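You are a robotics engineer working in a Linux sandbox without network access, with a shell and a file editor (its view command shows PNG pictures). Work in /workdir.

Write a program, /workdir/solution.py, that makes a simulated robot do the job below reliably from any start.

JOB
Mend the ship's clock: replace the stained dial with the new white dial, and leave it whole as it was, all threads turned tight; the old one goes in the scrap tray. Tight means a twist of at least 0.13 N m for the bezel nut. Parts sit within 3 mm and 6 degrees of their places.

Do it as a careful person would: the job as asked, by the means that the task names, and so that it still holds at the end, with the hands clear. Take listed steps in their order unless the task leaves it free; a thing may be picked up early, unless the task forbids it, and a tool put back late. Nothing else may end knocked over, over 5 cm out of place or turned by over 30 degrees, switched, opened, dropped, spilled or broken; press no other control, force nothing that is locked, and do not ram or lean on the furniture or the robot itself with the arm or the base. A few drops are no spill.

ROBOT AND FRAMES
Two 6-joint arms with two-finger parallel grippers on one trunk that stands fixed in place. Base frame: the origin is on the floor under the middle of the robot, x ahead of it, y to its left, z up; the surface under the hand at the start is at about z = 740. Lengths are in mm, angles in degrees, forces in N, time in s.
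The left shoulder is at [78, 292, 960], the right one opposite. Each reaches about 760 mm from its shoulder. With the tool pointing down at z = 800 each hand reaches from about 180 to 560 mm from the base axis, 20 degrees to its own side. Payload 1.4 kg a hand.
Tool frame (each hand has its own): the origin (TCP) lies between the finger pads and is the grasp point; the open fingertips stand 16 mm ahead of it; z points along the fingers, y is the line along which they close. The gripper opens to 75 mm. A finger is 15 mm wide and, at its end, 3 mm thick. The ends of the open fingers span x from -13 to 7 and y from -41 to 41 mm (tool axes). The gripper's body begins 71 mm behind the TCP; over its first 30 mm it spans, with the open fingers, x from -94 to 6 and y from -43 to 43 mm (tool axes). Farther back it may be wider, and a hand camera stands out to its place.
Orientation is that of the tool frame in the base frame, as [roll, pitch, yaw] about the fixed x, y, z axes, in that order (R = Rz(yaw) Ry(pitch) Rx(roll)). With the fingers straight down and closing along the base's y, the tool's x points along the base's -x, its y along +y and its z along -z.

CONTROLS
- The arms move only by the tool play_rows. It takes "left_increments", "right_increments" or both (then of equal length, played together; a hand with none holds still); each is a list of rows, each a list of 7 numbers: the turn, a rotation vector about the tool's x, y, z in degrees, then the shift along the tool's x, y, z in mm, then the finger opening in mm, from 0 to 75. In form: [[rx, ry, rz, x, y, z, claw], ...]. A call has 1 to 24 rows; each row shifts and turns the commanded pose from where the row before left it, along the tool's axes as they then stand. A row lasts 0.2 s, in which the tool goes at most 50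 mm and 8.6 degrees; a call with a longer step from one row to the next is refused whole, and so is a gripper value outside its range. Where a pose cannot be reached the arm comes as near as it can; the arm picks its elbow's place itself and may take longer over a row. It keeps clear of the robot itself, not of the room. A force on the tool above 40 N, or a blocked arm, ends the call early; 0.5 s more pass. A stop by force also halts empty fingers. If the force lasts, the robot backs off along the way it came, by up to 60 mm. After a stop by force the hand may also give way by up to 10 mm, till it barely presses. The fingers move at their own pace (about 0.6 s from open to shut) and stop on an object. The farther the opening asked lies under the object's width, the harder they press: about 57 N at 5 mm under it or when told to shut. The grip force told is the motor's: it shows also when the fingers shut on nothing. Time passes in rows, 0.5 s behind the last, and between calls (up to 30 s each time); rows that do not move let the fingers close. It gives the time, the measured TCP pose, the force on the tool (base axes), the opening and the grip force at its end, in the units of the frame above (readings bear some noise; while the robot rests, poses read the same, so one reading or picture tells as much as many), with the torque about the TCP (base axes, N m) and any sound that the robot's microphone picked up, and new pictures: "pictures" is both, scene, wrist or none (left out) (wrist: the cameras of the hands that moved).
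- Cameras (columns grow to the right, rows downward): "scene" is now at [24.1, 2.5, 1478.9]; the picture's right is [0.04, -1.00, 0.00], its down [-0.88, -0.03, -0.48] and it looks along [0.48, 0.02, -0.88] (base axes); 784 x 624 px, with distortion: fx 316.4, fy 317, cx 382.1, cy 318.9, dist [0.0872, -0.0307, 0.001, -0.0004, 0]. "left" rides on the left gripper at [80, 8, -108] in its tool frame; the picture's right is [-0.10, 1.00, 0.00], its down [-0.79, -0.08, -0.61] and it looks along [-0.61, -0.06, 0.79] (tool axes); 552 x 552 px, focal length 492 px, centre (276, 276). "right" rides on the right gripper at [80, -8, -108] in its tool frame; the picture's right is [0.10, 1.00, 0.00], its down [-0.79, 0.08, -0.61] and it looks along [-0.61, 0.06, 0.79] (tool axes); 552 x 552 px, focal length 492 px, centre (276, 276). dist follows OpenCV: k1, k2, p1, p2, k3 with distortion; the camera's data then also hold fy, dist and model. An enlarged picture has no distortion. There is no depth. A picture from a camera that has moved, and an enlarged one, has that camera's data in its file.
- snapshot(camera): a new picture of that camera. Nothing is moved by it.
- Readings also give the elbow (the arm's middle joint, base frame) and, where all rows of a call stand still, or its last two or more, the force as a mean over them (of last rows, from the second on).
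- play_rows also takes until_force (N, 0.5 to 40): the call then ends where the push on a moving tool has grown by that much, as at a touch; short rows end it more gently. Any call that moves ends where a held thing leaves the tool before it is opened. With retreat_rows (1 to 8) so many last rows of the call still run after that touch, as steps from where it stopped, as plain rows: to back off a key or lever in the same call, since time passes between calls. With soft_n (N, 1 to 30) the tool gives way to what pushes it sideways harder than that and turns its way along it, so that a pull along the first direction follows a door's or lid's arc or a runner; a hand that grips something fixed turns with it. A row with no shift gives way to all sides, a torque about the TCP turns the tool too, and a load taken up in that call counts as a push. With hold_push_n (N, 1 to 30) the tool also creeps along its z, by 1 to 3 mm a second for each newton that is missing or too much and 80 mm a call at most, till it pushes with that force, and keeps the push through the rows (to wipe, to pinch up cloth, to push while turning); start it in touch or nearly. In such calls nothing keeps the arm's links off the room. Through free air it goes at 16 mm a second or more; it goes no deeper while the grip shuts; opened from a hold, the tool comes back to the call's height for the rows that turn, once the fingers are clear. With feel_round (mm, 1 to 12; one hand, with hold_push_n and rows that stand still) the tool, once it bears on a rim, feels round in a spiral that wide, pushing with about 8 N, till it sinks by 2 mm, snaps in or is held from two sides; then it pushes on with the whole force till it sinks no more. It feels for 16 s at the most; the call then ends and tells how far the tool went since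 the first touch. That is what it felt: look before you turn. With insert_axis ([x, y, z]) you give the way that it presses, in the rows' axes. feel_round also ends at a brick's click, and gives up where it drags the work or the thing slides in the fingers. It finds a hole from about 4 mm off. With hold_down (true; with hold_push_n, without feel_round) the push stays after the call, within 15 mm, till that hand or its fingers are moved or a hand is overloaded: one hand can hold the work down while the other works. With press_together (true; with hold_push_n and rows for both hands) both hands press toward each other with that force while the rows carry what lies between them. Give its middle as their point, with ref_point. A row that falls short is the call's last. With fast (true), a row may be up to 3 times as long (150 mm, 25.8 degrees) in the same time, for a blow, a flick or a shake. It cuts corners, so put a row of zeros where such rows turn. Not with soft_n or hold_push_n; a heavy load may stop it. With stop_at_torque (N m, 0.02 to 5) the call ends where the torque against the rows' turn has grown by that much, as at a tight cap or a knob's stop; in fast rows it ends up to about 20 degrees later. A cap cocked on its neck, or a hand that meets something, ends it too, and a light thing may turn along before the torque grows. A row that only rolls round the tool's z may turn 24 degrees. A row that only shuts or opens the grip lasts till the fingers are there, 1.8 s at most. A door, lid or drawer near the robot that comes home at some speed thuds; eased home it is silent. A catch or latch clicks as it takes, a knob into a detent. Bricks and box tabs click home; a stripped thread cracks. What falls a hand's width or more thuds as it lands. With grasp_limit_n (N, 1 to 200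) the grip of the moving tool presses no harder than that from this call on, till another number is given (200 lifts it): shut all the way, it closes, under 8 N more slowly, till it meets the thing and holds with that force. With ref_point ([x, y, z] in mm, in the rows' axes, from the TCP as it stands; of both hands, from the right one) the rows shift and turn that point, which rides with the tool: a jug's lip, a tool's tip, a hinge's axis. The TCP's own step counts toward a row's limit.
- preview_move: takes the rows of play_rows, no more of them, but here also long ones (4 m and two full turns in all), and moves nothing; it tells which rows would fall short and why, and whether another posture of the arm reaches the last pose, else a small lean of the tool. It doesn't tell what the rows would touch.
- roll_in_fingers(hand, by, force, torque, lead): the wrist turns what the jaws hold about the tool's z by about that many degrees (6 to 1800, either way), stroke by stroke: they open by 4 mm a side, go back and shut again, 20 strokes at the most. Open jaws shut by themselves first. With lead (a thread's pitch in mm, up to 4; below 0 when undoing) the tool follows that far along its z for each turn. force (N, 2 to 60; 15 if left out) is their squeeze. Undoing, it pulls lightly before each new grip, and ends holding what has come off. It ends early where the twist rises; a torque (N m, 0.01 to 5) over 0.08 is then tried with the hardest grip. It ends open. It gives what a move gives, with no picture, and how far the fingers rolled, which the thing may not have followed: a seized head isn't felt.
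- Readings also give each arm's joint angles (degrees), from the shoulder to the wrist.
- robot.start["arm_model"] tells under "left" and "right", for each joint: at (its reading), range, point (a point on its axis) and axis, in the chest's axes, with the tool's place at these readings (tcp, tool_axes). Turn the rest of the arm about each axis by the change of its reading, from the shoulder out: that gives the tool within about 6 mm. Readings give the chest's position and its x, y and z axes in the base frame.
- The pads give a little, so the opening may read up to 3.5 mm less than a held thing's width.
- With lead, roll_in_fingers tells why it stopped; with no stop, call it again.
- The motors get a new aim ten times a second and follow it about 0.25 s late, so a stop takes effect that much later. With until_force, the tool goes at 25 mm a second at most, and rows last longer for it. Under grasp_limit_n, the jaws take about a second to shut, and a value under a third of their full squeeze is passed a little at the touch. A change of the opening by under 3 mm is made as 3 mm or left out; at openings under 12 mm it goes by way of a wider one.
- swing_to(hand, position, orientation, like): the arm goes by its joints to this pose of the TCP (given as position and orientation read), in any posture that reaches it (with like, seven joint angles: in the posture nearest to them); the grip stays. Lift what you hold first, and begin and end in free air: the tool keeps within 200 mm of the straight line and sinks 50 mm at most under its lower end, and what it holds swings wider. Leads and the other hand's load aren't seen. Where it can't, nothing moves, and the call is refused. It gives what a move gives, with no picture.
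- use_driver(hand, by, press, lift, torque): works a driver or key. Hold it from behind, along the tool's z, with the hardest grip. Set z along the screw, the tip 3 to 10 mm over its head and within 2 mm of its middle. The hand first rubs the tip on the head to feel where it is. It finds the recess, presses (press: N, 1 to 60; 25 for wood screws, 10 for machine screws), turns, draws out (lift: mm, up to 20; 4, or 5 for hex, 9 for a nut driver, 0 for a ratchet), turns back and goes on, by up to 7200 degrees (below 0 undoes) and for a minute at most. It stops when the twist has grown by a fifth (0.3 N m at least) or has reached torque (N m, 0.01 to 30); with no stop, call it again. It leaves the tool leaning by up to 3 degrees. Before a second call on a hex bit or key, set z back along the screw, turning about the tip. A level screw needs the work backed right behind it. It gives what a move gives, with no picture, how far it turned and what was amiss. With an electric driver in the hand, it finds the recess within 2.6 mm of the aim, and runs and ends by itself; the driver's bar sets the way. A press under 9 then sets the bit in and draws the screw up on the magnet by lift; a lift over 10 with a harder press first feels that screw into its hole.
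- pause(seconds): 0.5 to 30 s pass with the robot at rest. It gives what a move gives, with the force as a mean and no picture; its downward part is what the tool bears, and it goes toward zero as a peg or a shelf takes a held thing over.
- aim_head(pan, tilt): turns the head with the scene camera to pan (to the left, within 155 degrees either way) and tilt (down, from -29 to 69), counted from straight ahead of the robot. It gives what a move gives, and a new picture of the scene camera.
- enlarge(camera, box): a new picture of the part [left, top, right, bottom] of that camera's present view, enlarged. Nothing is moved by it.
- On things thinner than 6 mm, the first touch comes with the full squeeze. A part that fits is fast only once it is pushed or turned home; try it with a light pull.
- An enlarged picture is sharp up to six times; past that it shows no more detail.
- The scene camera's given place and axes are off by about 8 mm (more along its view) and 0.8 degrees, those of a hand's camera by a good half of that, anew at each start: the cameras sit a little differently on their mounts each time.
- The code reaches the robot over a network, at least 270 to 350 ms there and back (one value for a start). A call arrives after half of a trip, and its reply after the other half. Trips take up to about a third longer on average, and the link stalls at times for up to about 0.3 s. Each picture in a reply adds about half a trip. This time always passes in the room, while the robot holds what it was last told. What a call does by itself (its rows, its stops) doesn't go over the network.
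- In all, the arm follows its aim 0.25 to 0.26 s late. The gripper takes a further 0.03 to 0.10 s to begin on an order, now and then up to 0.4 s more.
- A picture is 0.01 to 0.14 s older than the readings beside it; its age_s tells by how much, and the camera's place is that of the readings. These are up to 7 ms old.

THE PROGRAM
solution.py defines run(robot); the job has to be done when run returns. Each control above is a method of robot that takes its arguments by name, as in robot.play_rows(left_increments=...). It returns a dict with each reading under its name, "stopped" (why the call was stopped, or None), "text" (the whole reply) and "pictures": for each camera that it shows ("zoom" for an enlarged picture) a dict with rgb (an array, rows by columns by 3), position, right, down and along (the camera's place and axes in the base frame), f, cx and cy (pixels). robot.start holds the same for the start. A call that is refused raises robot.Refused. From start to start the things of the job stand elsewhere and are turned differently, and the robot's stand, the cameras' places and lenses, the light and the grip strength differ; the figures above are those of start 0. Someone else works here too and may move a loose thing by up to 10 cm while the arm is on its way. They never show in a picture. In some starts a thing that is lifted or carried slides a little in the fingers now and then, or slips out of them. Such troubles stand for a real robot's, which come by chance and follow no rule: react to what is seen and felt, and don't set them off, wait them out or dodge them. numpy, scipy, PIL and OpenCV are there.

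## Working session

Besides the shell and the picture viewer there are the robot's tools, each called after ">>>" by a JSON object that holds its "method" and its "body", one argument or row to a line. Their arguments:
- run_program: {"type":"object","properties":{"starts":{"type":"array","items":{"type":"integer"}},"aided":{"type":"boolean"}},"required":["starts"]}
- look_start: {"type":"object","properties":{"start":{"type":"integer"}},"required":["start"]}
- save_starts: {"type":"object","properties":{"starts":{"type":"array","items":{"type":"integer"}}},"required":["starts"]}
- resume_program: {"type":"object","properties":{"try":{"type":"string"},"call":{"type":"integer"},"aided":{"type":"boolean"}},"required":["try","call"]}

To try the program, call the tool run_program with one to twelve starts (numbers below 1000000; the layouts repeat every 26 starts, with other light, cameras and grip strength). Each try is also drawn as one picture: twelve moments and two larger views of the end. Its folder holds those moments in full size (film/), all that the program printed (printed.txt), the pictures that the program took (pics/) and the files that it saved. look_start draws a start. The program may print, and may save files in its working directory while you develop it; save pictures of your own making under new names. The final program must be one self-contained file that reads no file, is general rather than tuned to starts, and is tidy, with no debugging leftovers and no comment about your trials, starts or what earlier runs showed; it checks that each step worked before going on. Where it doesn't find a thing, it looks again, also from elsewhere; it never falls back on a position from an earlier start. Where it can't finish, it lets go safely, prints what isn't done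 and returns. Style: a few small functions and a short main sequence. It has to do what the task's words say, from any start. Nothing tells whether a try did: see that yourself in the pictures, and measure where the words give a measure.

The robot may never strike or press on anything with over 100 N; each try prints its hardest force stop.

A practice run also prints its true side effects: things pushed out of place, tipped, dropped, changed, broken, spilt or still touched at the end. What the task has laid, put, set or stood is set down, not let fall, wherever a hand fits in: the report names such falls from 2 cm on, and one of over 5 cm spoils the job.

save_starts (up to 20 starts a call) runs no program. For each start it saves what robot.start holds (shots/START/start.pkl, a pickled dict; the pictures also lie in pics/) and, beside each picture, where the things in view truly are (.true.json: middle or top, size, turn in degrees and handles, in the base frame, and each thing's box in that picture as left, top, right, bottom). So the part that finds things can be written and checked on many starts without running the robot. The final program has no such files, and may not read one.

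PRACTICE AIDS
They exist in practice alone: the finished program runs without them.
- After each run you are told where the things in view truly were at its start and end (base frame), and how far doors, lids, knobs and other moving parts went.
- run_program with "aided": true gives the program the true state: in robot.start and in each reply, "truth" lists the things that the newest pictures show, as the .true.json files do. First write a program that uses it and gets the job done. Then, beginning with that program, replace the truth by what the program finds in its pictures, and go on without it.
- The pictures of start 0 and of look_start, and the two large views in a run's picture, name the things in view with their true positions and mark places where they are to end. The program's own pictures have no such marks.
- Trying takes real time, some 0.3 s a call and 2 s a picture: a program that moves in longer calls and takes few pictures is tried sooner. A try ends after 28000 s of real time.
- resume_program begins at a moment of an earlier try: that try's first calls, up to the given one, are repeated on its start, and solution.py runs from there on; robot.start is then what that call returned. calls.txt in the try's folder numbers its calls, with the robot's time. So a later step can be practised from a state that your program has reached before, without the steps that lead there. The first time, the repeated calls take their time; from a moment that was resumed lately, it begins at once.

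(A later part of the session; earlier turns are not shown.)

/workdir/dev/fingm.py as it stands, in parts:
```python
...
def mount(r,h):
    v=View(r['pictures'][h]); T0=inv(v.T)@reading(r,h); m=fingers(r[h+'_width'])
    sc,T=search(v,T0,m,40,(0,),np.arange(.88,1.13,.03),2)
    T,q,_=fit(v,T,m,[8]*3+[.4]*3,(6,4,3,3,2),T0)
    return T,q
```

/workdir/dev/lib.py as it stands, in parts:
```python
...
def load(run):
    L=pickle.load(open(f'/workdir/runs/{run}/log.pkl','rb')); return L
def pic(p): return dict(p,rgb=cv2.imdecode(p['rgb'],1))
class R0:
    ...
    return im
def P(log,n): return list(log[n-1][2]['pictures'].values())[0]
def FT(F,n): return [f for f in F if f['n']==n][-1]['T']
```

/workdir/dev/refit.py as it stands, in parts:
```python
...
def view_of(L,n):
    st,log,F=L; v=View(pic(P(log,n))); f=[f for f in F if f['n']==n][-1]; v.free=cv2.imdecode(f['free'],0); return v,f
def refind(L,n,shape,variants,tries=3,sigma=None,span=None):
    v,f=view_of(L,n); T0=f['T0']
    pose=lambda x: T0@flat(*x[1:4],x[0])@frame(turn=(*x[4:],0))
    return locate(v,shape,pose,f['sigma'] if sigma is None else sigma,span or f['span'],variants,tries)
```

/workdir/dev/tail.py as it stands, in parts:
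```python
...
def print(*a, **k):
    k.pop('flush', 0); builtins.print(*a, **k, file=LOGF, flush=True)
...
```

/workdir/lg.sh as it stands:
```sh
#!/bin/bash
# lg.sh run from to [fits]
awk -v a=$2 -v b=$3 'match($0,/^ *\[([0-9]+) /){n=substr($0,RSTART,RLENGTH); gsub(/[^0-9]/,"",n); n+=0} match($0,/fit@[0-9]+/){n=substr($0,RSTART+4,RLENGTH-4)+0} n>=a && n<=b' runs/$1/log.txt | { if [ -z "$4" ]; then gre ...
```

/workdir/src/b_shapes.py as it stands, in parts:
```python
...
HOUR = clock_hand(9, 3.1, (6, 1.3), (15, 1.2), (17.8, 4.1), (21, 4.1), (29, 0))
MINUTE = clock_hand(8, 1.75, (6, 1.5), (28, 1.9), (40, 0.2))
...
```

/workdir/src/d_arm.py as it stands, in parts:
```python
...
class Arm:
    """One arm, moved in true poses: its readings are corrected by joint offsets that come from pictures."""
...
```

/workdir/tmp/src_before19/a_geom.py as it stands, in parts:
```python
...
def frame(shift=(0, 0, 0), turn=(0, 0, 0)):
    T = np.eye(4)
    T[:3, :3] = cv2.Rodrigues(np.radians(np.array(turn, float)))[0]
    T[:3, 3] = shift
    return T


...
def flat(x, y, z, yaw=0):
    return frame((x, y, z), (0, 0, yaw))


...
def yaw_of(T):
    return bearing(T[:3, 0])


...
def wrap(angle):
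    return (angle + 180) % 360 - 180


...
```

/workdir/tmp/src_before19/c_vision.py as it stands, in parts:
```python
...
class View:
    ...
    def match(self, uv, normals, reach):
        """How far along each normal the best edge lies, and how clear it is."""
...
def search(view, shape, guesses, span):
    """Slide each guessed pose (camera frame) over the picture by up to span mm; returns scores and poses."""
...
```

```bash
cd /workdir && W=150 ./lg.sh 020_start3 175 200 1 | cut -c1-120; W=135 ./lg.sh 020_start3 285 315 ; W=135 ./lg.sh 020_start3 438 562 1 | grep -v "fit@4[5-9]\|fit@50"
```

```text
 fit@175 q=0.91 n=190 [-0.17 -0.19 2.02 -1.74 -1.1 0.48]
[175] visit scrap tray -> True
[175] DONE [('clock case', [390, 44, 783], -43, 0), ('stained dial', [528, -186, 749], -56, 0)] [526.98 -205.63 741.36 -
[175] STEP 7 install white dial
 fit@178 q=0.92 n=275 [0.23 0.54 -0.61 -5.98 0.31 0.35]
[178] visit white dial -> True
 fit@180 q=0.05 n=185 [0.54 -18.7 -22.54 3.63 -0.1 0.02]
install: the white dial is not in its place
 fit@183 q=0.08 n=181 [-0. 23.51 41.23 0.17 0. 0. ]
[183] visit white dial -> False
 fit@187 q=0.91 n=275 [0.38 -10.55 2.01 -6.32 0.54 -0.51]
[187] visit white dial -> True
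 fit@189 q=0.90 n=275 [0.57 -0.07 -0.23 -6.17 0.49 -0.5 ]
[189] visit white dial -> True
 fit@191 q=0.77 n=246 [2.15 -2.48 0.01 -4.11 0.84 -0.31]
 fit@193 q=0.71 n=212 [-0.87 0.42 0.62 -3.7 1.07 -0.32]
[196] take white dial rel[-191.7 241.84 -47.7 0.92 1.09 134.4 ] h=-46.8 tip [407.75 385.68 1. ] head 11.4 z [-0.78 0.24]
[198] lift white dial rel[-191.23 242.56 -21.06 1.08 1.83 134.46] h=-19.7 tip [408.58 385.88 27.63] head 11.5 z [-1.37 0
 fit@199 q=0.68 n=162 [-0. 0.61 -2.03 0.09 -0.14 0.72]
[289] hover minute hand rel[0.55 0.98 9.22 0.49 0.57 0.02] h=9.2 tip [390.86 34.14 69.9 ] head -16.7 z [1.26 -0.86] aim-read [-1.07 0.6
[290] lower rows 4 [-0.86 1.05 2.65 0.15 0.09 0.2 ] h=2.6 F [1.6, -0.5, 0.4]
[291] lower rows 4 [-0.81 1.12 2.47 0.14 -0.01 0.24] h=2.5 F [2.8, -1.8, 3.6]
[293] lower minute hand rel[-0.34 2.23 2.46 0.3 -0.4 0.41] h=2.6 tip [390.17 35.39 63.08] head -16.5 z [1.82 -1.24] aim-read [0.01 0.02
[294] press rows 4 [-0.36 2.16 2.01 0.19 -0.59 0.39] h=2.3 F [1.7, -2.7, 7.0]
[295] press rows 4 [-0.35 2.09 1.76 0.08 -0.78 0.35] h=2.1 F [0.6, -1.3, 9.5]
[296] press rows 4 [-0.4 1.76 1.77 -0.02 -0.78 0.37] h=2.1 F [1.5, -1.3, 12.9]
[297] press rows 4 [-0.36 1.78 1.37 -0.02 -0.78 0.32] h=1.7 F [0.4, 0.4, 14.9]
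[298] press rows 4 [-0.63 1.25 0.98 -0.22 -0.76 0.28] h=1.3 F [-0.9, 0.8, 17.8]
[299] press rows 4 [-1.3 0.53 0.61 -0.52 -0.74 0.27] h=0.9 F [3.4, 0.4, 20.6]
[300] press rows 4 [-1.44 0.2 0.29 -0.61 -0.64 0.19] h=0.6 F [-2.7, 2.9, 25.0]
[301] press rows 4 [-1.38 -0.21 0.18 -0.7 -0.53 0.1 ] h=0.4 F [-3.1, 3.7, 26.3]
[302] press rows 4 [-2.1 -0.78 -0.74 -0.88 -0.32 0.06] h=-0.6 F [-1.8, 2.5, 30.9]
[303] press rows 4 [-3.37 -0.7 -4.53 -0.85 0.18 0.1 ] h=-4.5 F [-4.6, 3.8, 30.9]
install: the minute hand does not snap on
[304] lift minute hand rel[-2.44 0.49 11.16 -0.72 0.47 0.1 ] h=11.2 tip [387.81 34.24 71.8 ] head -16.8 z [0.74 -2.05] aim-read [-1.9 -
[308] release minute hand
[311] visit minute hand -> True
 fit@439 q=0.81 n=133 [0.12 -0.14 -0.17 -0.25 -0.13 0.18]
 fit@440 q=0.67 n=578 [0. 0.01 0.01 0.07 -0.02 0.03 0.06 -0.02 -0.01]
[442] hover bezel rel[0.26 -0.59 20.64 -0. -0.55 -0.01] h=21.1 tip [350.78 72.07 90.36] head -133.6 z [0.6 -0.98] aim-read [8.36 -3.42 
[443] lower rows 4 [2.74 0.69 17.07 0.01 -0.45 -0.11] h=17.5 F [-0.6, -0.8, -1.8]
 fit@444 q=0.79 n=134 [-0.34 -0.3 -0.19 -0.27 -0.1 0.37]
 fit@445 q=0.66 n=586 [0.05 0.01 -0.03 -0.13 -0.04 0.01 0.02 0.11 -0.08]
[447] lower rows 27 [2.8 1.83 14.79 -0.13 -0.79 0.56] h=15.4 F [-4.5, 3.1, -2.2]
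 fit@448 q=0.76 n=133 [0.06 0.1 -0.1 0.27 -0.33 -0.18]
 fit@449 q=0.67 n=574 [0.05 0. -0.01 0.04 -0.02 -0. -0.02 0.08 -0.1 ]
[451] lower rows 27 [2.84 1.8 15.64 -0.09 -1.21 0.51] h=16.6 F [-0.4, 0.7, -0.9]
[455] lower rows 27 [1.7 0.21 15.23 -0.01 -1.4 0.28] h=16.4 F [0.6, -1.0, 0.3]
[459] lower rows 27 [1.58 0.33 15.91 -0.03 -1.63 0.06] h=17.3 F [0.6, 0.2, -0.9]
[463] lower rows 27 [1.06 0.78 15.43 -0.02 -1.65 0.22] h=16.8 F [-1.3, 2.0, -2.3]
[467] lower rows 27 [0.33 0.08 16.42 0.04 -1.67 0.11] h=17.8 F [-0.6, 1.1, -1.7]
[471] lower rows 27 [0.12 1.27 16.44 0.25 -1.9 0.08] h=18.0 F [0.0, -0.4, -1.8]
[475] lower rows 27 [-0.43 -1.86 16.06 0.35 -1.59 -0.65] h=17.4 F [0.8, 0.0, -1.6]
[479] lower rows 27 [-3.16 -0.04 15.19 0.61 -0.99 -0.18] h=16.0 F [-1.2, 1.3, -0.2]
[483] lower rows 27 [-2.21 -0.47 14.68 0.68 -0.77 -0.19] h=15.3 F [-1.4, 0.3, -0.4]
[487] lower rows 27 [-2.72 -0.28 14.23 0.71 -0.17 -0.17] h=14.8 F [-2.5, 1.6, -0.3]
[491] lower rows 27 [-2.2 0.05 13.58 0.8 0.01 -0.26] h=14.2 F [-0.9, 0.3, -0.7]
[495] lower rows 27 [-2.29 -0.34 13.48 0.91 0.31 -0.39] h=14.2 F [-1.1, 1.2, -0.5]
[499] lower rows 27 [-3.25 -0.22 13.24 1.12 0.9 -0.35] h=14.2 F [-1.5, 1.2, 0.0]
[503] lower rows 27 [-0.87 -0.15 10.48 1.01 0.69 -1.13] h=11.3 F [0.0, 0.0, -0.5]
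install: the bezel does not go home
[505] lift bezel rel[-9.76 -1.18 28.22 0.77 3.18 -1.38] h=30.9 tip [345.28 78.1 101.85] head -135.4 z [-5.56 -1.54] aim-read [5.53 -4.1
[509] release bezel
 fit@512 q=0.90 n=358 [1.41 2.11 2.26 -3.46 0.25 -0.48]
[512] visit bezel -> True
 fit@514 q=0.79 n=218 [-2.83 -1.81 1.31 -3.18 -0.1 -0.14]
 fit@516 q=0.84 n=209 [1.88 -0.15 0.11 -2.74 0.37 -0.46]
[519] take bezel rel[-112.65 135.75 -46.74 0.7 0.11 120.42] h=-46.4 tip [412.84 264.15 24.49] head -12.2 z [-0.36 0.2 ] aim-read [-2.78
[521] lift bezel rel[-114.4 135.31 -25.09 1.22 0.79 120.33] h=-24.2 tip [411.65 264.88 46.23] head -12.3 z [-1.02 0.44] aim-read [0.98 
 fit@522 q=0.87 n=174 [1.58 0.28 -0.36 -0.05 0.03 -0.06]
 fit@524 q=0.71 n=173 [0.01 0.3 0.1 0.11 -0.12 -0.33]
 fit@525 q=0.62 n=668 [-0.12 -0.01 0.06 0.16 0.32 0.09 -0.12 -0.42 0.31]
 fit@527 q=0.73 n=173 [0.09 0.11 -0.04 -0.02 0.01 -0.11]
 fit@528 q=0.63 n=698 [-0.04 -0.05 -0. -0.09 0.06 -0.06 -0.04 -0.06 0.04]
[530] hover bezel rel[-1.56 0.11 18.27 0.4 0.61 0.11] h=18.8 tip [430.93 -5.61 87.9 ] head -134.3 z [-0.7 1.36] aim-read [0.11 1.77 9.4
[531] lower rows 4 [-0.71 -0.33 11.06 0.12 0.31 -0.44] h=11.3 F [1.5, -1.4, -2.6]
[532] lower rows 4 [0.76 -0.42 5.9 0.11 0.11 -0.41] h=6.0 F [-6.4, 6.3, -2.4]
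[533] lower rows 4 [0.53 -0.4 1.15 0.1 -0.09 -0.42] h=1.2 F [-0.1, 0.6, -2.4]
[534] lower rows 4 [1.04 -0.48 -0.25 0.1 -0.09 -0.37] h=-0.2 F [0.3, -1.2, -0.6]
 fit@535 q=0.65 n=171 [-0.11 0.09 -0.02 1.63 -0.86 -0.02]
 fit@536 q=0.62 n=636 [-0.05 0.02 0.01 -0.04 -0.07 0.05 0.1 0.1 0.13]
[536] lower bezel rel[0.44 0.05 1.94 -0.65 -0.04 -0.26] h=2.5 tip [431.97 -6.9 70.56] head -134.7 z [-0.37 0.8 ] aim-read [0.28 2.72 3.
[538] release bezel
 fit@539 q=0.65 n=647 [-0.04 -0.01 0. -0.05 0.05 -0.02 -0.05 0.04 0.08]
 fit@540 q=0.68 n=216 [-0.23 0.45 0.13 1.91 -0.73 -0.15]
[540] gauge bezel -> 2.531568191944142 tip [433.45 -8.02 81.01] head -134.6 z [-0.75 1.09] aim-read [0.44 0.24 7.64] F [0.4, 0.2, -1.3]
install: the bezel does not sit right
 fit@543 q=0.94 n=105 [5.53 0.52 -4.04 0.08 0.22 0.25]
 fit@544 q=0.63 n=1112 [-0.59 -0.26 0.11 0.17 -0.09 -0.35 0.16 0.38 0.19]
 fit@546 q=0.59 n=909 [-0. 0.02 -0.01 -0.11 0.05 0.05 -0.04 -0.03 0. ]
 fit@546 q=0.59 n=909 [-0.11 0.63 -0.99 -0. 0.07 0. -0.1 -0.06 0.01]
install: the clock is not in its place
 fit@548 q=0.91 n=105 [5.69 1.01 -3.54 0.11 0.23 0.26]
 fit@549 q=0.61 n=1109 [-0.12 0.16 0.01 -0.07 -0.05 0.12 -0.2 0.1 0.05]
 fit@551 q=0.58 n=898 [0.01 0.01 -0. 0.02 0.06 0.04 -0.03 -0.07 -0.02]
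 fit@551 q=0.59 n=898 [0.08 0.27 0.1 0. 0.07 0.02 -0.05 -0.08 0.01]
install: the clock is not in its place
 fit@553 q=0.93 n=105 [5.6 0.66 -3.68 0.1 0.22 0.24]
 fit@554 q=0.61 n=1116 [0.14 -0.4 -0.04 0.04 0.18 -0.3 0.33 0.07 -0.07]
 fit@556 q=0.59 n=908 [-0.02 0.02 0. -0.01 0.06 0.07 -0.05 -0.13 0.05]
 fit@556 q=0.59 n=909 [-0.07 0.98 -0.12 -0. 0.09 -0. -0.14 -0.15 0.01]
install: the clock is not in its place
 fit@558 q=0.92 n=105 [5.64 0.43 -3.84 0.09 0.22 0.24]
 fit@559 q=0.62 n=1112 [-0.03 0.11 0.01 -0.01 -0.04 0.09 -0.11 -0.15 0.03]
 fit@561 q=0.57 n=903 [-0. 0.01 0.01 0.02 0.06 0.05 -0.04 -0.08 0.02]
 fit@561 q=0.57 n=903 [0.01 0.62 0.22 0. 0.08 0.01 -0.1 -0.07 0.01]
install: the clock is not in its place
[561] GAVE UP install has failed for the bezel
[562] end
```

```bash
cd /workdir && python ov.py 020_start3 4 400 r292 292 r293 r331 540 549 556 r556
```

```text
(no output)
```

View /workdir/tmp/a.png

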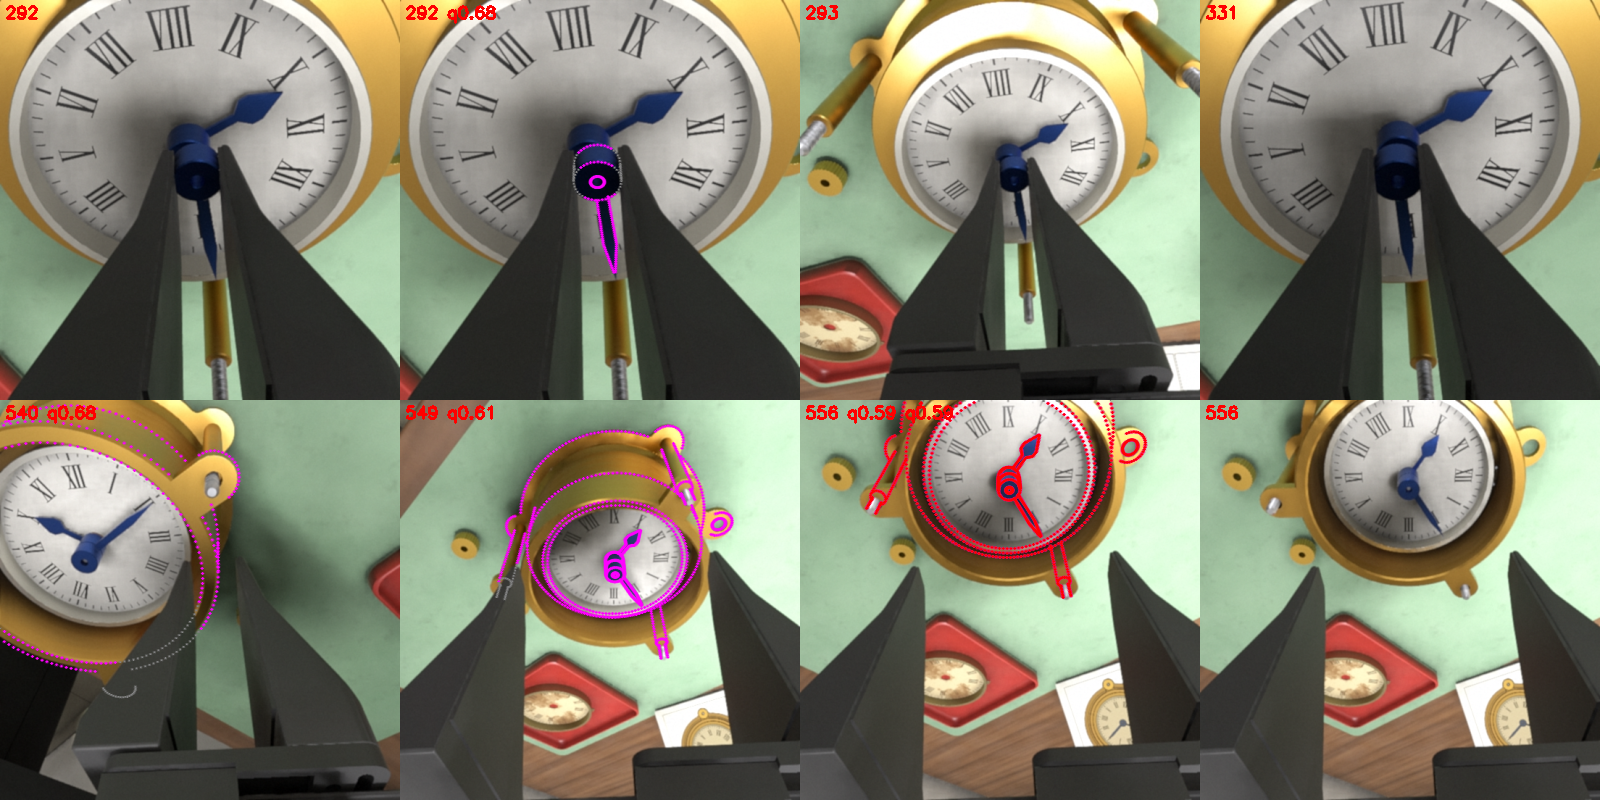

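```bash
cd /workdir && W=130 ./lg.sh 020_start6 286 351 1 | grep -v "q=0.[789].* n=[0-9][0-9][0-9][0-9]* \[[^ ]* [^ ]* [^ ]* [^ ]* [^ ]* [^ ]* [^ ]* "; W=130 ./lg.sh 020_start16 358 392 1;  python ov.py 020_start6 4 400 294-330
```

```text
 fit@286 q=0.68 n=180 [-0.26 -0.31 0.42 0.56 0.59 -0.55]
[286] gauge hour hand -> 0.9099915449004429 tip [262.85 93. 61.44] head 50.5 z [-0.09 0.74] aim-read [1.21 2.09 4.97] F [-1.0, -2.
[286] DONE [('clock case', [272, 100, 783], -96, 0), ('hour hand', [274, 108, 792], -106, 0)] [263.6 93.88 787. 0. 0. 48.88]
[286] STEP 9 install minute hand
 fit@289 q=0.93 n=204 [0.2 0.88 1.32 -0.77 0.13 0.34]
 fit@291 q=0.91 n=204 [-0.02 -0.34 -0.14 -0.17 -0.11 0.39]
[294] take minute hand rel[73.22 161.48 -56.17 -0.24 0.33 41.69] h=-56.2 tip [440. 92.67 2.92] head -24.4 z [-0.33 0.81] aim-read 
[295] lift minute hand rel[73.02 160.31 -40.02 -0.35 0.85 41.7 ] h=-40.0 tip [438.87 92.37 19.08] head -24.4 z [-0.75 1.09] aim-re
 fit@296 q=0.47 n=148 [0.56 -0.43 -0.18 -0.06 0.31 -0.34]
install: the minute hand is not in the fingers
[297] lift minute hand rel[74.78 160.99 -21.01 -0.35 0.85 41.7 ] h=-21.0 tip [440.2 91.03 38.09] head -24.4 z [-0.75 1.09] aim-rea
[301] release minute hand
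 fit@304 q=0.97 n=204 [8.33 1.1 1.3 -3.4 0.09 0.3 ]
[304] visit minute hand -> True
 fit@306 q=0.94 n=204 [-0.16 -1.82 -2.53 -0.84 0.03 0.37]
 fit@308 q=0.93 n=204 [0.06 -0.34 0.35 -0.45 -0.08 0.24]
[311] take minute hand rel[72.94 159.2 -56.45 -0.18 0.19 46.24] h=-56.5 tip [438.3 91.79 1.72] head -19.8 z [-0.25 -0.19] aim-read
[312] lift minute hand rel[72.19 158.93 -42.01 -0.25 0.84 46.32] h=-42.0 tip [437.76 92.35 16.17] head -19.7 z [-0.76 0.18] aim-re
 fit@313 q=0.49 n=151 [0.95 0.22 -0.07 0.3 0.29 -0.36]
install: the minute hand is not in the fingers
[314] lift minute hand rel[71.37 158.53 -25.72 -0.24 1.07 46.33] h=-25.7 tip [437.07 92.93 32.45] head -19.7 z [-0.91 0.34] aim-re
[318] release minute hand
 fit@321 q=0.96 n=204 [9.68 4.9 1.47 -3.65 0.04 0.16]
[321] visit minute hand -> True
 fit@323 q=0.94 n=204 [-0.25 -2.39 -3.95 -0.65 0.18 0.35]
 fit@325 q=0.93 n=203 [0.26 0.55 1.92 0.71 0.05 -0.24]
[328] take minute hand rel[76.3 162.81 -55.29 0.15 -0.2 47.54] h=-55.2 tip [445.75 89.22 5.04] head -18.9 z [0.98 -0.6 ] aim-read 
[329] lift minute hand rel[74.94 161.97 -40.02 0.03 0.54 47.59] h=-40.0 tip [444.49 90.09 20.28] head -18.8 z [0.37 -0.2 ] aim-rea
 fit@330 q=0.88 n=122 [4.17 -0.36 0.06 -0.38 0. 0.21]
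 fit@332 q=0.88 n=110 [2.68 0.31 -0.08 -0.09 -0.3 -0.27]
 fit@335 q=0.91 n=106 [0.04 -0.19 -0.01 0.22 -0.45 0.19]
 fit@336 q=0.68 n=687 [0.01 0.01 0.03 0.07 -0.03 0.07 -0.09 -0.1 -0. ]
[338] hover minute hand rel[0.43 -1.02 8.57 -0.14 -0.04 -0.25] h=8.6 tip [263.65 90.36 69.15] head -73.6 z [0.57 -0.85] aim-read [
[339] lower rows 4 [0.42 0.54 5.78 0.35 -0.09 -0.24] h=5.8 F [-0.2, 0.1, 3.7]
 fit@340 q=0.96 n=112 [0.09 -0.34 -0.01 0.4 -0.17 0.23]
 fit@341 q=0.65 n=630 [0.02 0.04 0.01 -0.08 0. 0.08 -0.07 -0.01 -0.04]
[343] lower rows 27 [-1.29 0.99 1.59 0.37 0.13 0.08] h=1.6 F [-2.3, 2.3, 3.3]
[344] lower rows 4 [-1.16 0.79 1.39 0.27 0.14 -0.02] h=1.4 F [-1.6, 0.2, 5.3]
 fit@345 q=0.94 n=109 [-0.06 0.01 0.04 0.14 -0.33 -0.29]
 fit@346 q=0.65 n=597 [0.03 -0. 0.03 0.16 -0.11 0.01 -0.01 -0.02 -0.04]
[346] lower minute hand rel[-0.61 0.1 2. -0.05 -0.25 -0.3 ] h=2.1 tip [264.35 91.4 62.05] head -73.7 z [1.18 -0.75] aim-read [-0.0
 [347 play_rows] heard: snap
[347] press rows 4 [-0.35 -0.32 0.71 -0.06 -0.35 -0.29] h=0.9 F [-0.5, -1.5, 11.5]
[347] press minute hand rel[-0.35 -0.32 0.71 -0.06 -0.35 -0.29] h=0.9 tip [264.07 91. 60.76] head -73.7 z [1.21 -0.85] aim-read [0
[349] release minute hand
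 fit@350 q=0.65 n=647 [-0.01 0.02 -0.02 -0.17 0.1 0.02 -0.16 0.03 -0.01]
 fit@351 q=0.89 n=204 [-0.34 -0.15 -0.16 0.18 -0.41 -0.26]
[351] gauge minute hand -> 0.4444080832340362 tip [264.8 89.76 70.51] head -73.2 z [1.06 -0.61] aim-read [-0.04 1.09 6.83] F [0.5,
[351] DONE [('clock case', [272, 100, 783], -96, 0), ('minute hand', [273, 86, 800], -96, 0)] [263.65 93.77 796. 0. 0. -66.13]
[351] STEP 10 install bezel
 fit@358 q=0.91 n=198 [1.92 0.16 -0.39 0.16 0.24 0.34]
[358] gauge minute hand -> 0.4649737209765857 tip [490.11 74.1 68.59] head -68.3 z [5.36 -8.34] aim-read [1.26 -0.34 6.03] F [2.6,
[358] DONE [('clock case', [494, 72, 783], -94, 0), ('minute hand', [495, 57, 800], -92, 0)] [491.91 72.81 796. 0. 0. -64.42]
[358] STEP 10 install bezel
 fit@360 q=0.86 n=183 [-0.28 4.03 -1.35 -2.36 -0.58 0.12]
 fit@362 q=0.93 n=188 [0.14 0.6 -0.11 -2.04 -0.7 0.01]
[365] take bezel rel[-132.63 -121.92 -46.04 -0.64 0.34 -54.61] h=-45.5 tip [380.98 271.18 24.11] head 1.1 z [-0.29 -0.06] aim-read
[367] lift bezel rel[-134.12 -125.67 -24.43 -1.4 0.36 -54.91] h=-23.3 tip [377.93 272.77 46.12] head 0.8 z [-0.91 0.34] aim-read [
 fit@368 q=0.93 n=144 [0.33 -0.71 -0.67 -1.03 -0.94 0.17]
 [369 play_rows] stopped in row 5 (left hand): the held thing left the tool
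install: stopped in row 5 (left hand): the held thing left the tool
 fit@371 q=0.24 n=264 [37. 31.78 -11.1 -5.94 -0.11 0.26]
[371] visit bezel -> False
 fit@375 q=0.88 n=296 [-19.27 17.96 -3.73 -2.76 -0.82 -0.15]
[375] visit bezel -> True
 fit@377 q=0.82 n=199 [5.36 1.24 0.66 -2.03 -0.81 -0.01]
 fit@379 q=0.83 n=202 [0.05 -0.28 0.9 -1.56 -0.67 0.08]
[382] take bezel rel[-193.98 -127.85 -45.56 -0.58 0.38 -53.97] h=-45.0 tip [376.29 332.47 23.81] head 1.7 z [-0.84 0.48] aim-read 
[384] lift bezel rel[-194.14 -131.97 -16.94 -1.39 0.11 -53.91] h=-15.9 tip [372.49 332.87 52.66] head 1.8 z [-1.65 0.66] aim-read 
 fit@385 q=0.82 n=151 [-0.38 -0.45 -0.4 -0.91 -0.54 0.23]
 fit@387 q=0.84 n=153 [-2.09 -0.09 -0.04 -0.09 -0.08 0.21]
 fit@388 q=0.81 n=651 [0.16 0.05 -0.02 -0.1 -0.09 -0.13 -0.13 0.14 -0.31]
 fit@390 q=0.83 n=151 [-0.11 0.03 -0.09 0.05 -0.07 -0.08]
 fit@391 q=0.78 n=624 [0.09 0.03 -0.01 -0.09 0.04 0.03 0.03 0.11 -0.18]
```

View /workdir/tmp/a.png

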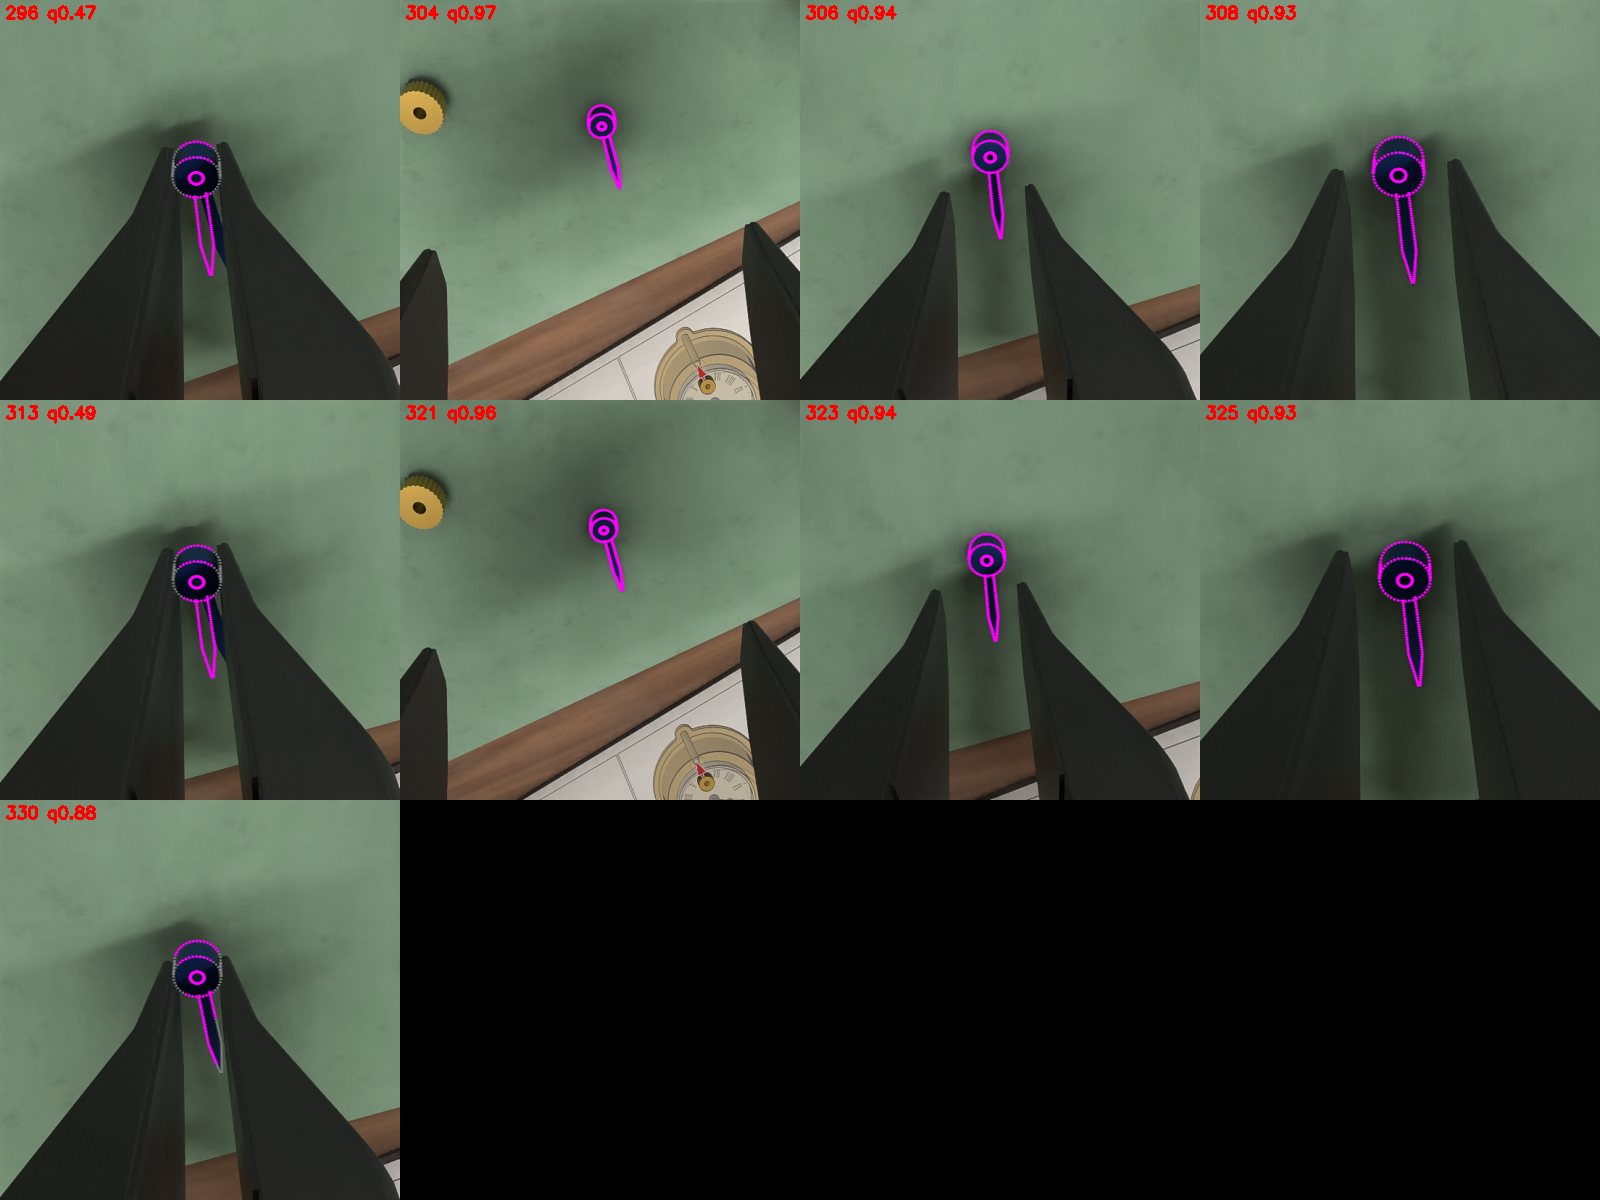

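```bash
cd /workdir && cat dev/lib.py dev/refit.py; cat > crop.py <<'E'
import sys,pickle,cv2,numpy as np
# crop.py half size run:n ... : crops around the fit
h,sz=int(sys.argv[1]),int(sys.argv[2]); ims=[]; L={}
for a in sys.argv[3:]:
    run,n=a.split(':'); n=int(n)
    if run not in L: L[run]=pickle.load(open(f'runs/{run}/log.pkl','rb'))
    st,log,F=L[run]; p=list(log[n-1][2]['pictures'].values())[0]; im=cv2.imdecode(p['rgb'],1)[...,::-1]
    f=[f for f in F if f['n']==n][-1]; c=f['T']@[0,0,6,1]; u=c[:2]/c[2]*p['f']+[p['cx'],p['cy']]; k=sz/(2*h*p['f']/c[2])
    M=np.array([[k,0,sz/2-k*u[0]],[0,k,sz/2-k*u[1]]]); im=cv2.warpAffine(im,M,(sz,sz),flags=cv2.INTER_CUBIC)
    im=(255*(im/255.)**0.55).astype(np.uint8)
    for q,o in zip(f['uv'],f['ok']):
        if o: cv2.circle(im,tuple(int(x*16) for x in M@[*q,1]),16,(255,0,255),-1,cv2.LINE_AA,4)
    cv2.putText(im,a,(5,18),0,.55,(0,0,255),2); ims.append(im)
while len(ims)%3: ims.append(ims[0]*0)
cv2.imwrite('tmp/a.png',np.vstack([np.hstack(ims[i:i+3]) for i in range(0,len(ims),3)]))
E
python crop.py 13 500 020_start8:260 020_start6:308 020_start3:292 020_start6:284 020_start11:552 020_start0:321
```

```text
import glob,pickle,sys
exec(''.join(open(f).read() for f in sorted(glob.glob('/workdir/src/[a-y]_*.py'))))
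np.set_printoptions(precision=2, suppress=True, linewidth=190)
def load(run):
    L=pickle.load(open(f'/workdir/runs/{run}/log.pkl','rb')); return L
def pic(p): return dict(p,rgb=cv2.imdecode(p['rgb'],1))
class R0:
    def __init__(s,st): s.start=st
def rect(p,T,z,c=(0,0),half=50,px=800,grid=10):
    v=View(pic(p)); s=(np.arange(px)+.5)/px*2*half-half; X,Y=np.meshgrid(c[0]+s,c[1]-s)
    uv=v.pixels(apply(T,np.dstack([X,Y,0*X+z]))).astype(np.float32); im=cv2.remap(v.rgb,uv,None,cv2.INTER_CUBIC)[...,::-1].copy()
    for g in np.arange(-200,200,grid):
        a=int((g-c[0]+half)/2/half*px); b=int((c[1]-g+half)/2/half*px)
        for h in np.arange(-200,200,grid):
            b2=int((c[1]-h+half)/2/half*px)
            if 0<=a<px and 0<=b2<px: cv2.drawMarker(im,(a,b2),(0,0,255),0,7)
        if 0<=a<px: cv2.putText(im,'%g'%g,(a,12),0,.4,(0,0,255))
        if 0<=b<px: cv2.putText(im,'%g'%g,(0,b),0,.4,(0,0,255))
    return im
def P(log,n): return list(log[n-1][2]['pictures'].values())[0]
def FT(F,n): return [f for f in F if f['n']==n][-1]['T']
# refit: helpers to redo a fit on a logged picture
exec(open('dev/lib.py').read())
def view_of(L,n):
    st,log,F=L; v=View(pic(P(log,n))); f=[f for f in F if f['n']==n][-1]; v.free=cv2.imdecode(f['free'],0); return v,f
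def refind(L,n,shape,variants,tries=3,sigma=None,span=None):
    v,f=view_of(L,n); T0=f['T0']
    pose=lambda x: T0@flat(*x[1:4],x[0])@frame(turn=(*x[4:],0))
    return locate(v,shape,pose,f['sigma'] if sigma is None else sigma,span or f['span'],variants,tries)Traceback (most recent call last):
  File "/workdir/crop.py", line 7, in <module>
    st,log,F=L[run]; p=list(log[n-1][2]['pictures'].values())[0]; im=cv2.imdecode(p['rgb'],1)[...,::-1]
                       ~~~~~~~~~~~~~~~~~~~~~~~~~~~~~~~~~~~~~~^^^
IndexError: list index out of range
```

View /workdir/tmp/a.png

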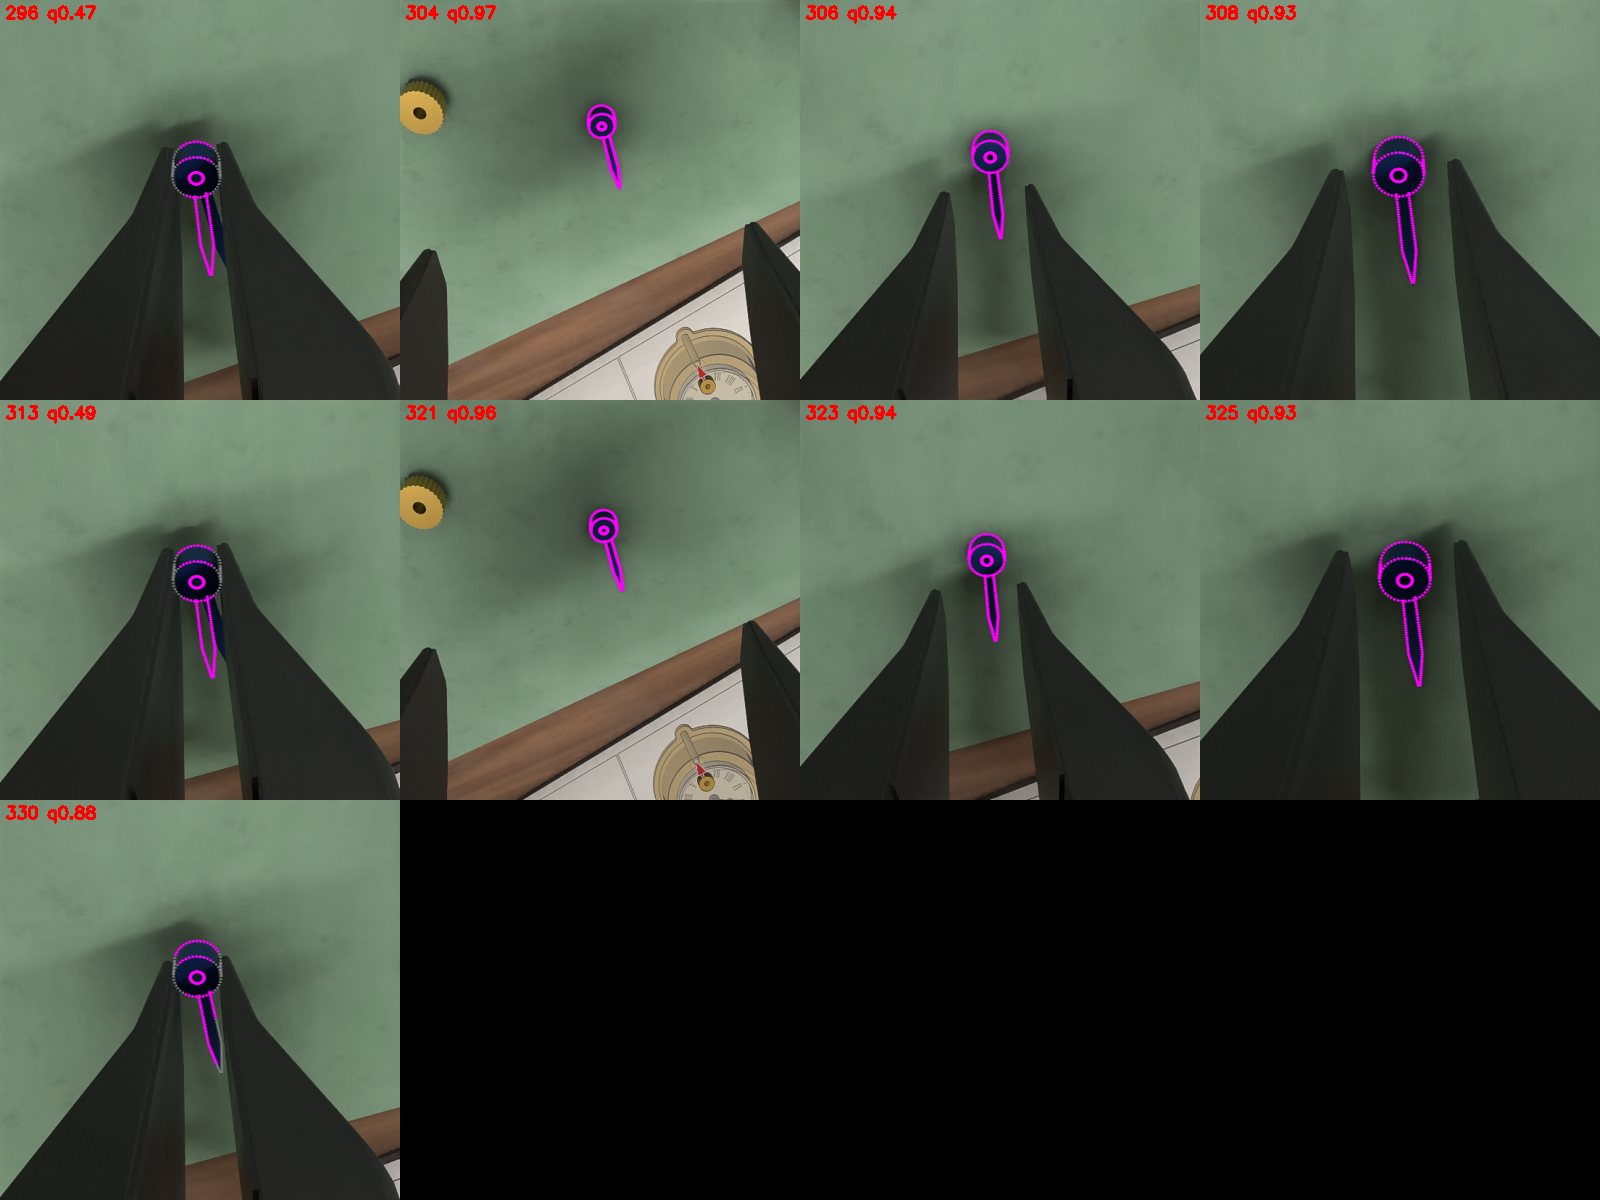

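```bash
cd /workdir && python crop.py 13 420 020_start8:260 020_start6:308 020_start3:292 020_start6:286 020_start11:552 020_start0:321 && echo ok
```

```text
ok
```

View /workdir/tmp/a.png

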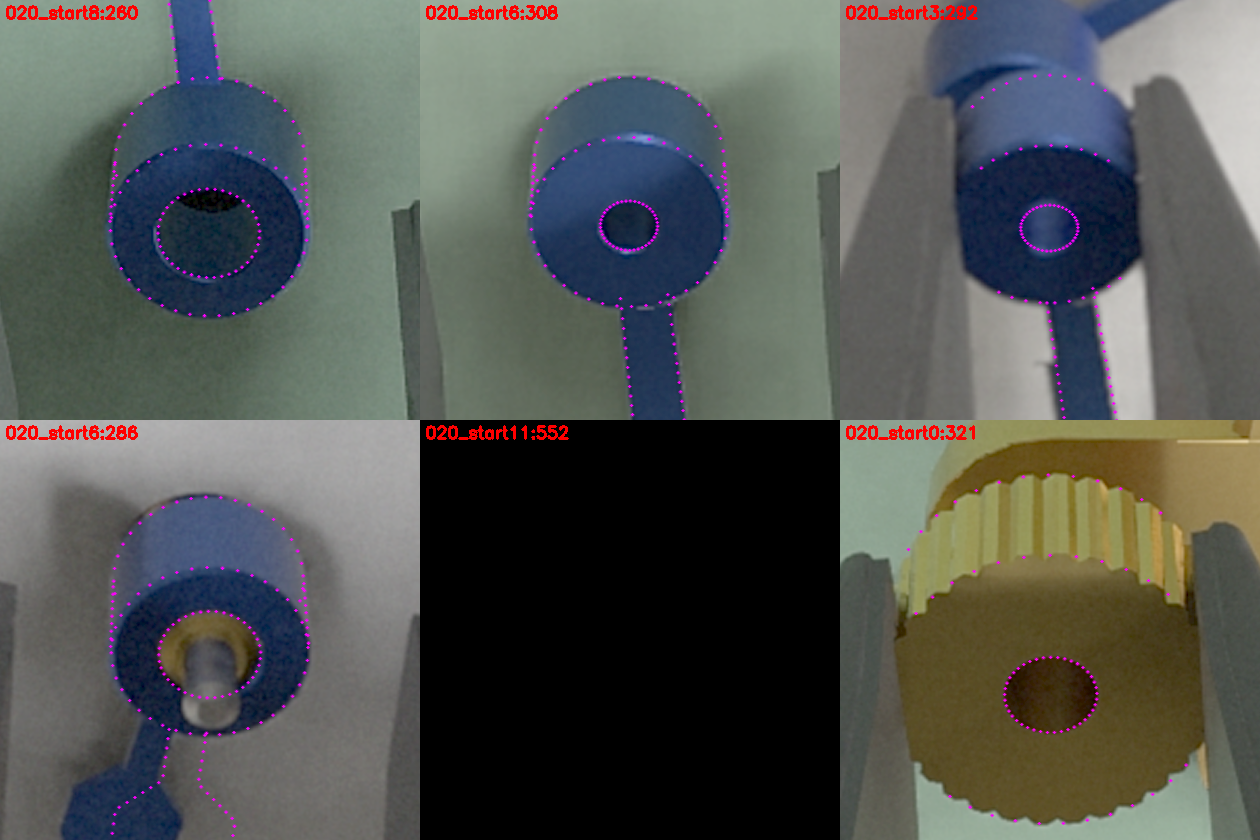

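```bash
cd /workdir && cat > dev/roll.py <<'E'
exec(open('dev/refit.py').read())
import re
for run in sys.argv[1:]:
    L=load(run); st,log,F=L; held=None; out=[]
    ev={}
    for l in open(f'runs/{run}/log.txt'):
        m=re.match(r'\[(\d+) .*?\] (take|release) (\w+) .*',l)
        if m: ev[int(m[1])]=(m[2],m[3],(re.search(r' w (\S+)',l) or [0,''])[1])
    for n in range(len(log)):
        if n in ev:
            if held: print(run,held[1],held[2],' '.join(out))
            held=ev[n] if ev[n][0]=='take' and ev[n][1] in('hour','minute') else None; out=[]
        fs=[f for f in F if f['n']==n and len(f['x'])==6 and f['sigma'][1]==2]
        if held and fs:
            shape=HOUR if held[1]=='hour' else MINUTE
            v,f=view_of(L,n); q,x=refind(L,n,shape,[(a,) for a in range(-24,25,4)],4)
            T=f['T0']@flat(*x[1:4],x[0])@frame(turn=(*x[4:],0)); side=log[n-1][1]['camera']; a=Arm(R0(st),side); H=a.mount@T
            out.append('%.0f(q%.2f)'%(wrap(2*yaw_of(H))/2,q))
E
python dev/roll.py 020_start0 020_start8 020_start11 020_start3 020_start6 020_start16 | cut -c5-200
```

```text
start0 minute 11.0 -1(q0.93) -1(q0.94)
start0 hour 11.4 0(q0.86) 1(q0.88)
start0 hour 11.4 0(q0.77) 1(q0.72) 0(q0.79) 0(q0.81) 1(q0.89)
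start0 minute 11.0 -0(q0.80) -1(q0.87) -1(q0.87) -2(q0.95)
start8 minute 11.2 -4(q0.87) -4(q0.93)
start8 hour 11.6 
start8 hour 11.6 11(q0.84) 11(q0.95)
start11 minute 11.5 
start11 minute 11.3 -0(q0.85) -0(q0.91)
start11 hour 11.5 -0(q0.85) 0(q0.94)
start11 hour 11.5 0(q0.91) 0(q0.72) 0(q0.73) 1(q0.76) 0(q0.68)
start11 minute 11.0 -2(q0.87) -2(q0.88) -2(q0.87) -3(q0.89) -3(q0.88)
start3 minute 11.1 -0(q0.80) -1(q0.82)
start3 hour 11.3 1(q0.87) 1(q0.67)
start3 hour 11.3 2(q0.69) 2(q0.68) 3(q0.64) 3(q0.64) 3(q0.70) 3(q0.70)
start3 minute 10.9 -3(q0.85) -3(q0.84) -3(q0.81) -4(q0.74)
start3 minute 11.1 -1(q0.82) -1(q0.75) -1(q0.69) -2(q0.74)
start3 minute 11.1 0(q0.85) -0(q0.85) -0(q0.74) -1(q0.79)
start3 minute 11.1 -0(q0.82) -1(q0.75) -1(q0.66) -2(q0.74)
start6 minute 11.0 -4(q0.87) -7(q0.79)
start6 hour 11.5 2(q0.73) 1(q0.76)
start6 hour 11.5 -0(q0.75) 1(q0.72) 0(q0.78) 1(q0.80) 12(q0.86)
start6 minute 10.8 -9(q0.87)
start6 minute 11.0 -10(q0.86)
start6 minute 10.8 -4(q0.89) -7(q0.88) -7(q0.92) -7(q0.96) -7(q0.94)
start16 minute 11.1 
start16 minute 11.1 
start16 minute 11.1 -0(q0.93) -1(q0.96)
start16 hour 11.3 1(q0.80) 2(q0.91)
start16 hour 11.3 0(q0.85) 0(q0.77) 0(q0.79) 1(q0.91) 1(q0.90)
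start16 minute 11.1 -2(q0.95) -2(q0.93) -3(q0.95) -3(q0.90) -3(q0.93) -3(q0.94) -4(q0.96) -4(q0.95)
```

```bash
cd /workdir && ./lg.sh 020_start11 315 336 1 | grep fit; python ov.py 020_start11 3 400 316 319 321 324 329 331
```

```text
 fit@316 q=0.82 n=231 [34.49 -0.04 0.95 -2.38 0.43 0.41]
 fit@320 q=0.87 n=376 [-35.44 1.82 0.61 -4.17 0.12 0.11]
 fit@322 q=0.84 n=289 [-4.95 -1.03 0.1 -2.25 0.16 0.39]
 fit@326 q=0.87 n=404 [5.28 0.34 -1.22 -4.3 -0.49 0.12]
 fit@328 q=0.82 n=339 [-5.48 -0.54 1.51 -2.45 0.06 0.31]
 fit@332 q=0.90 n=357 [5.5 0.64 0.94 -3.4 0.39 0.41]
 fit@334 q=0.77 n=166 [4.18 -0.34 -2.78 -3.19 0.33 -0.32]
 fit@336 q=0.85 n=192 [0.26 0.09 -0.04 -2.36 0.24 0.41]
```

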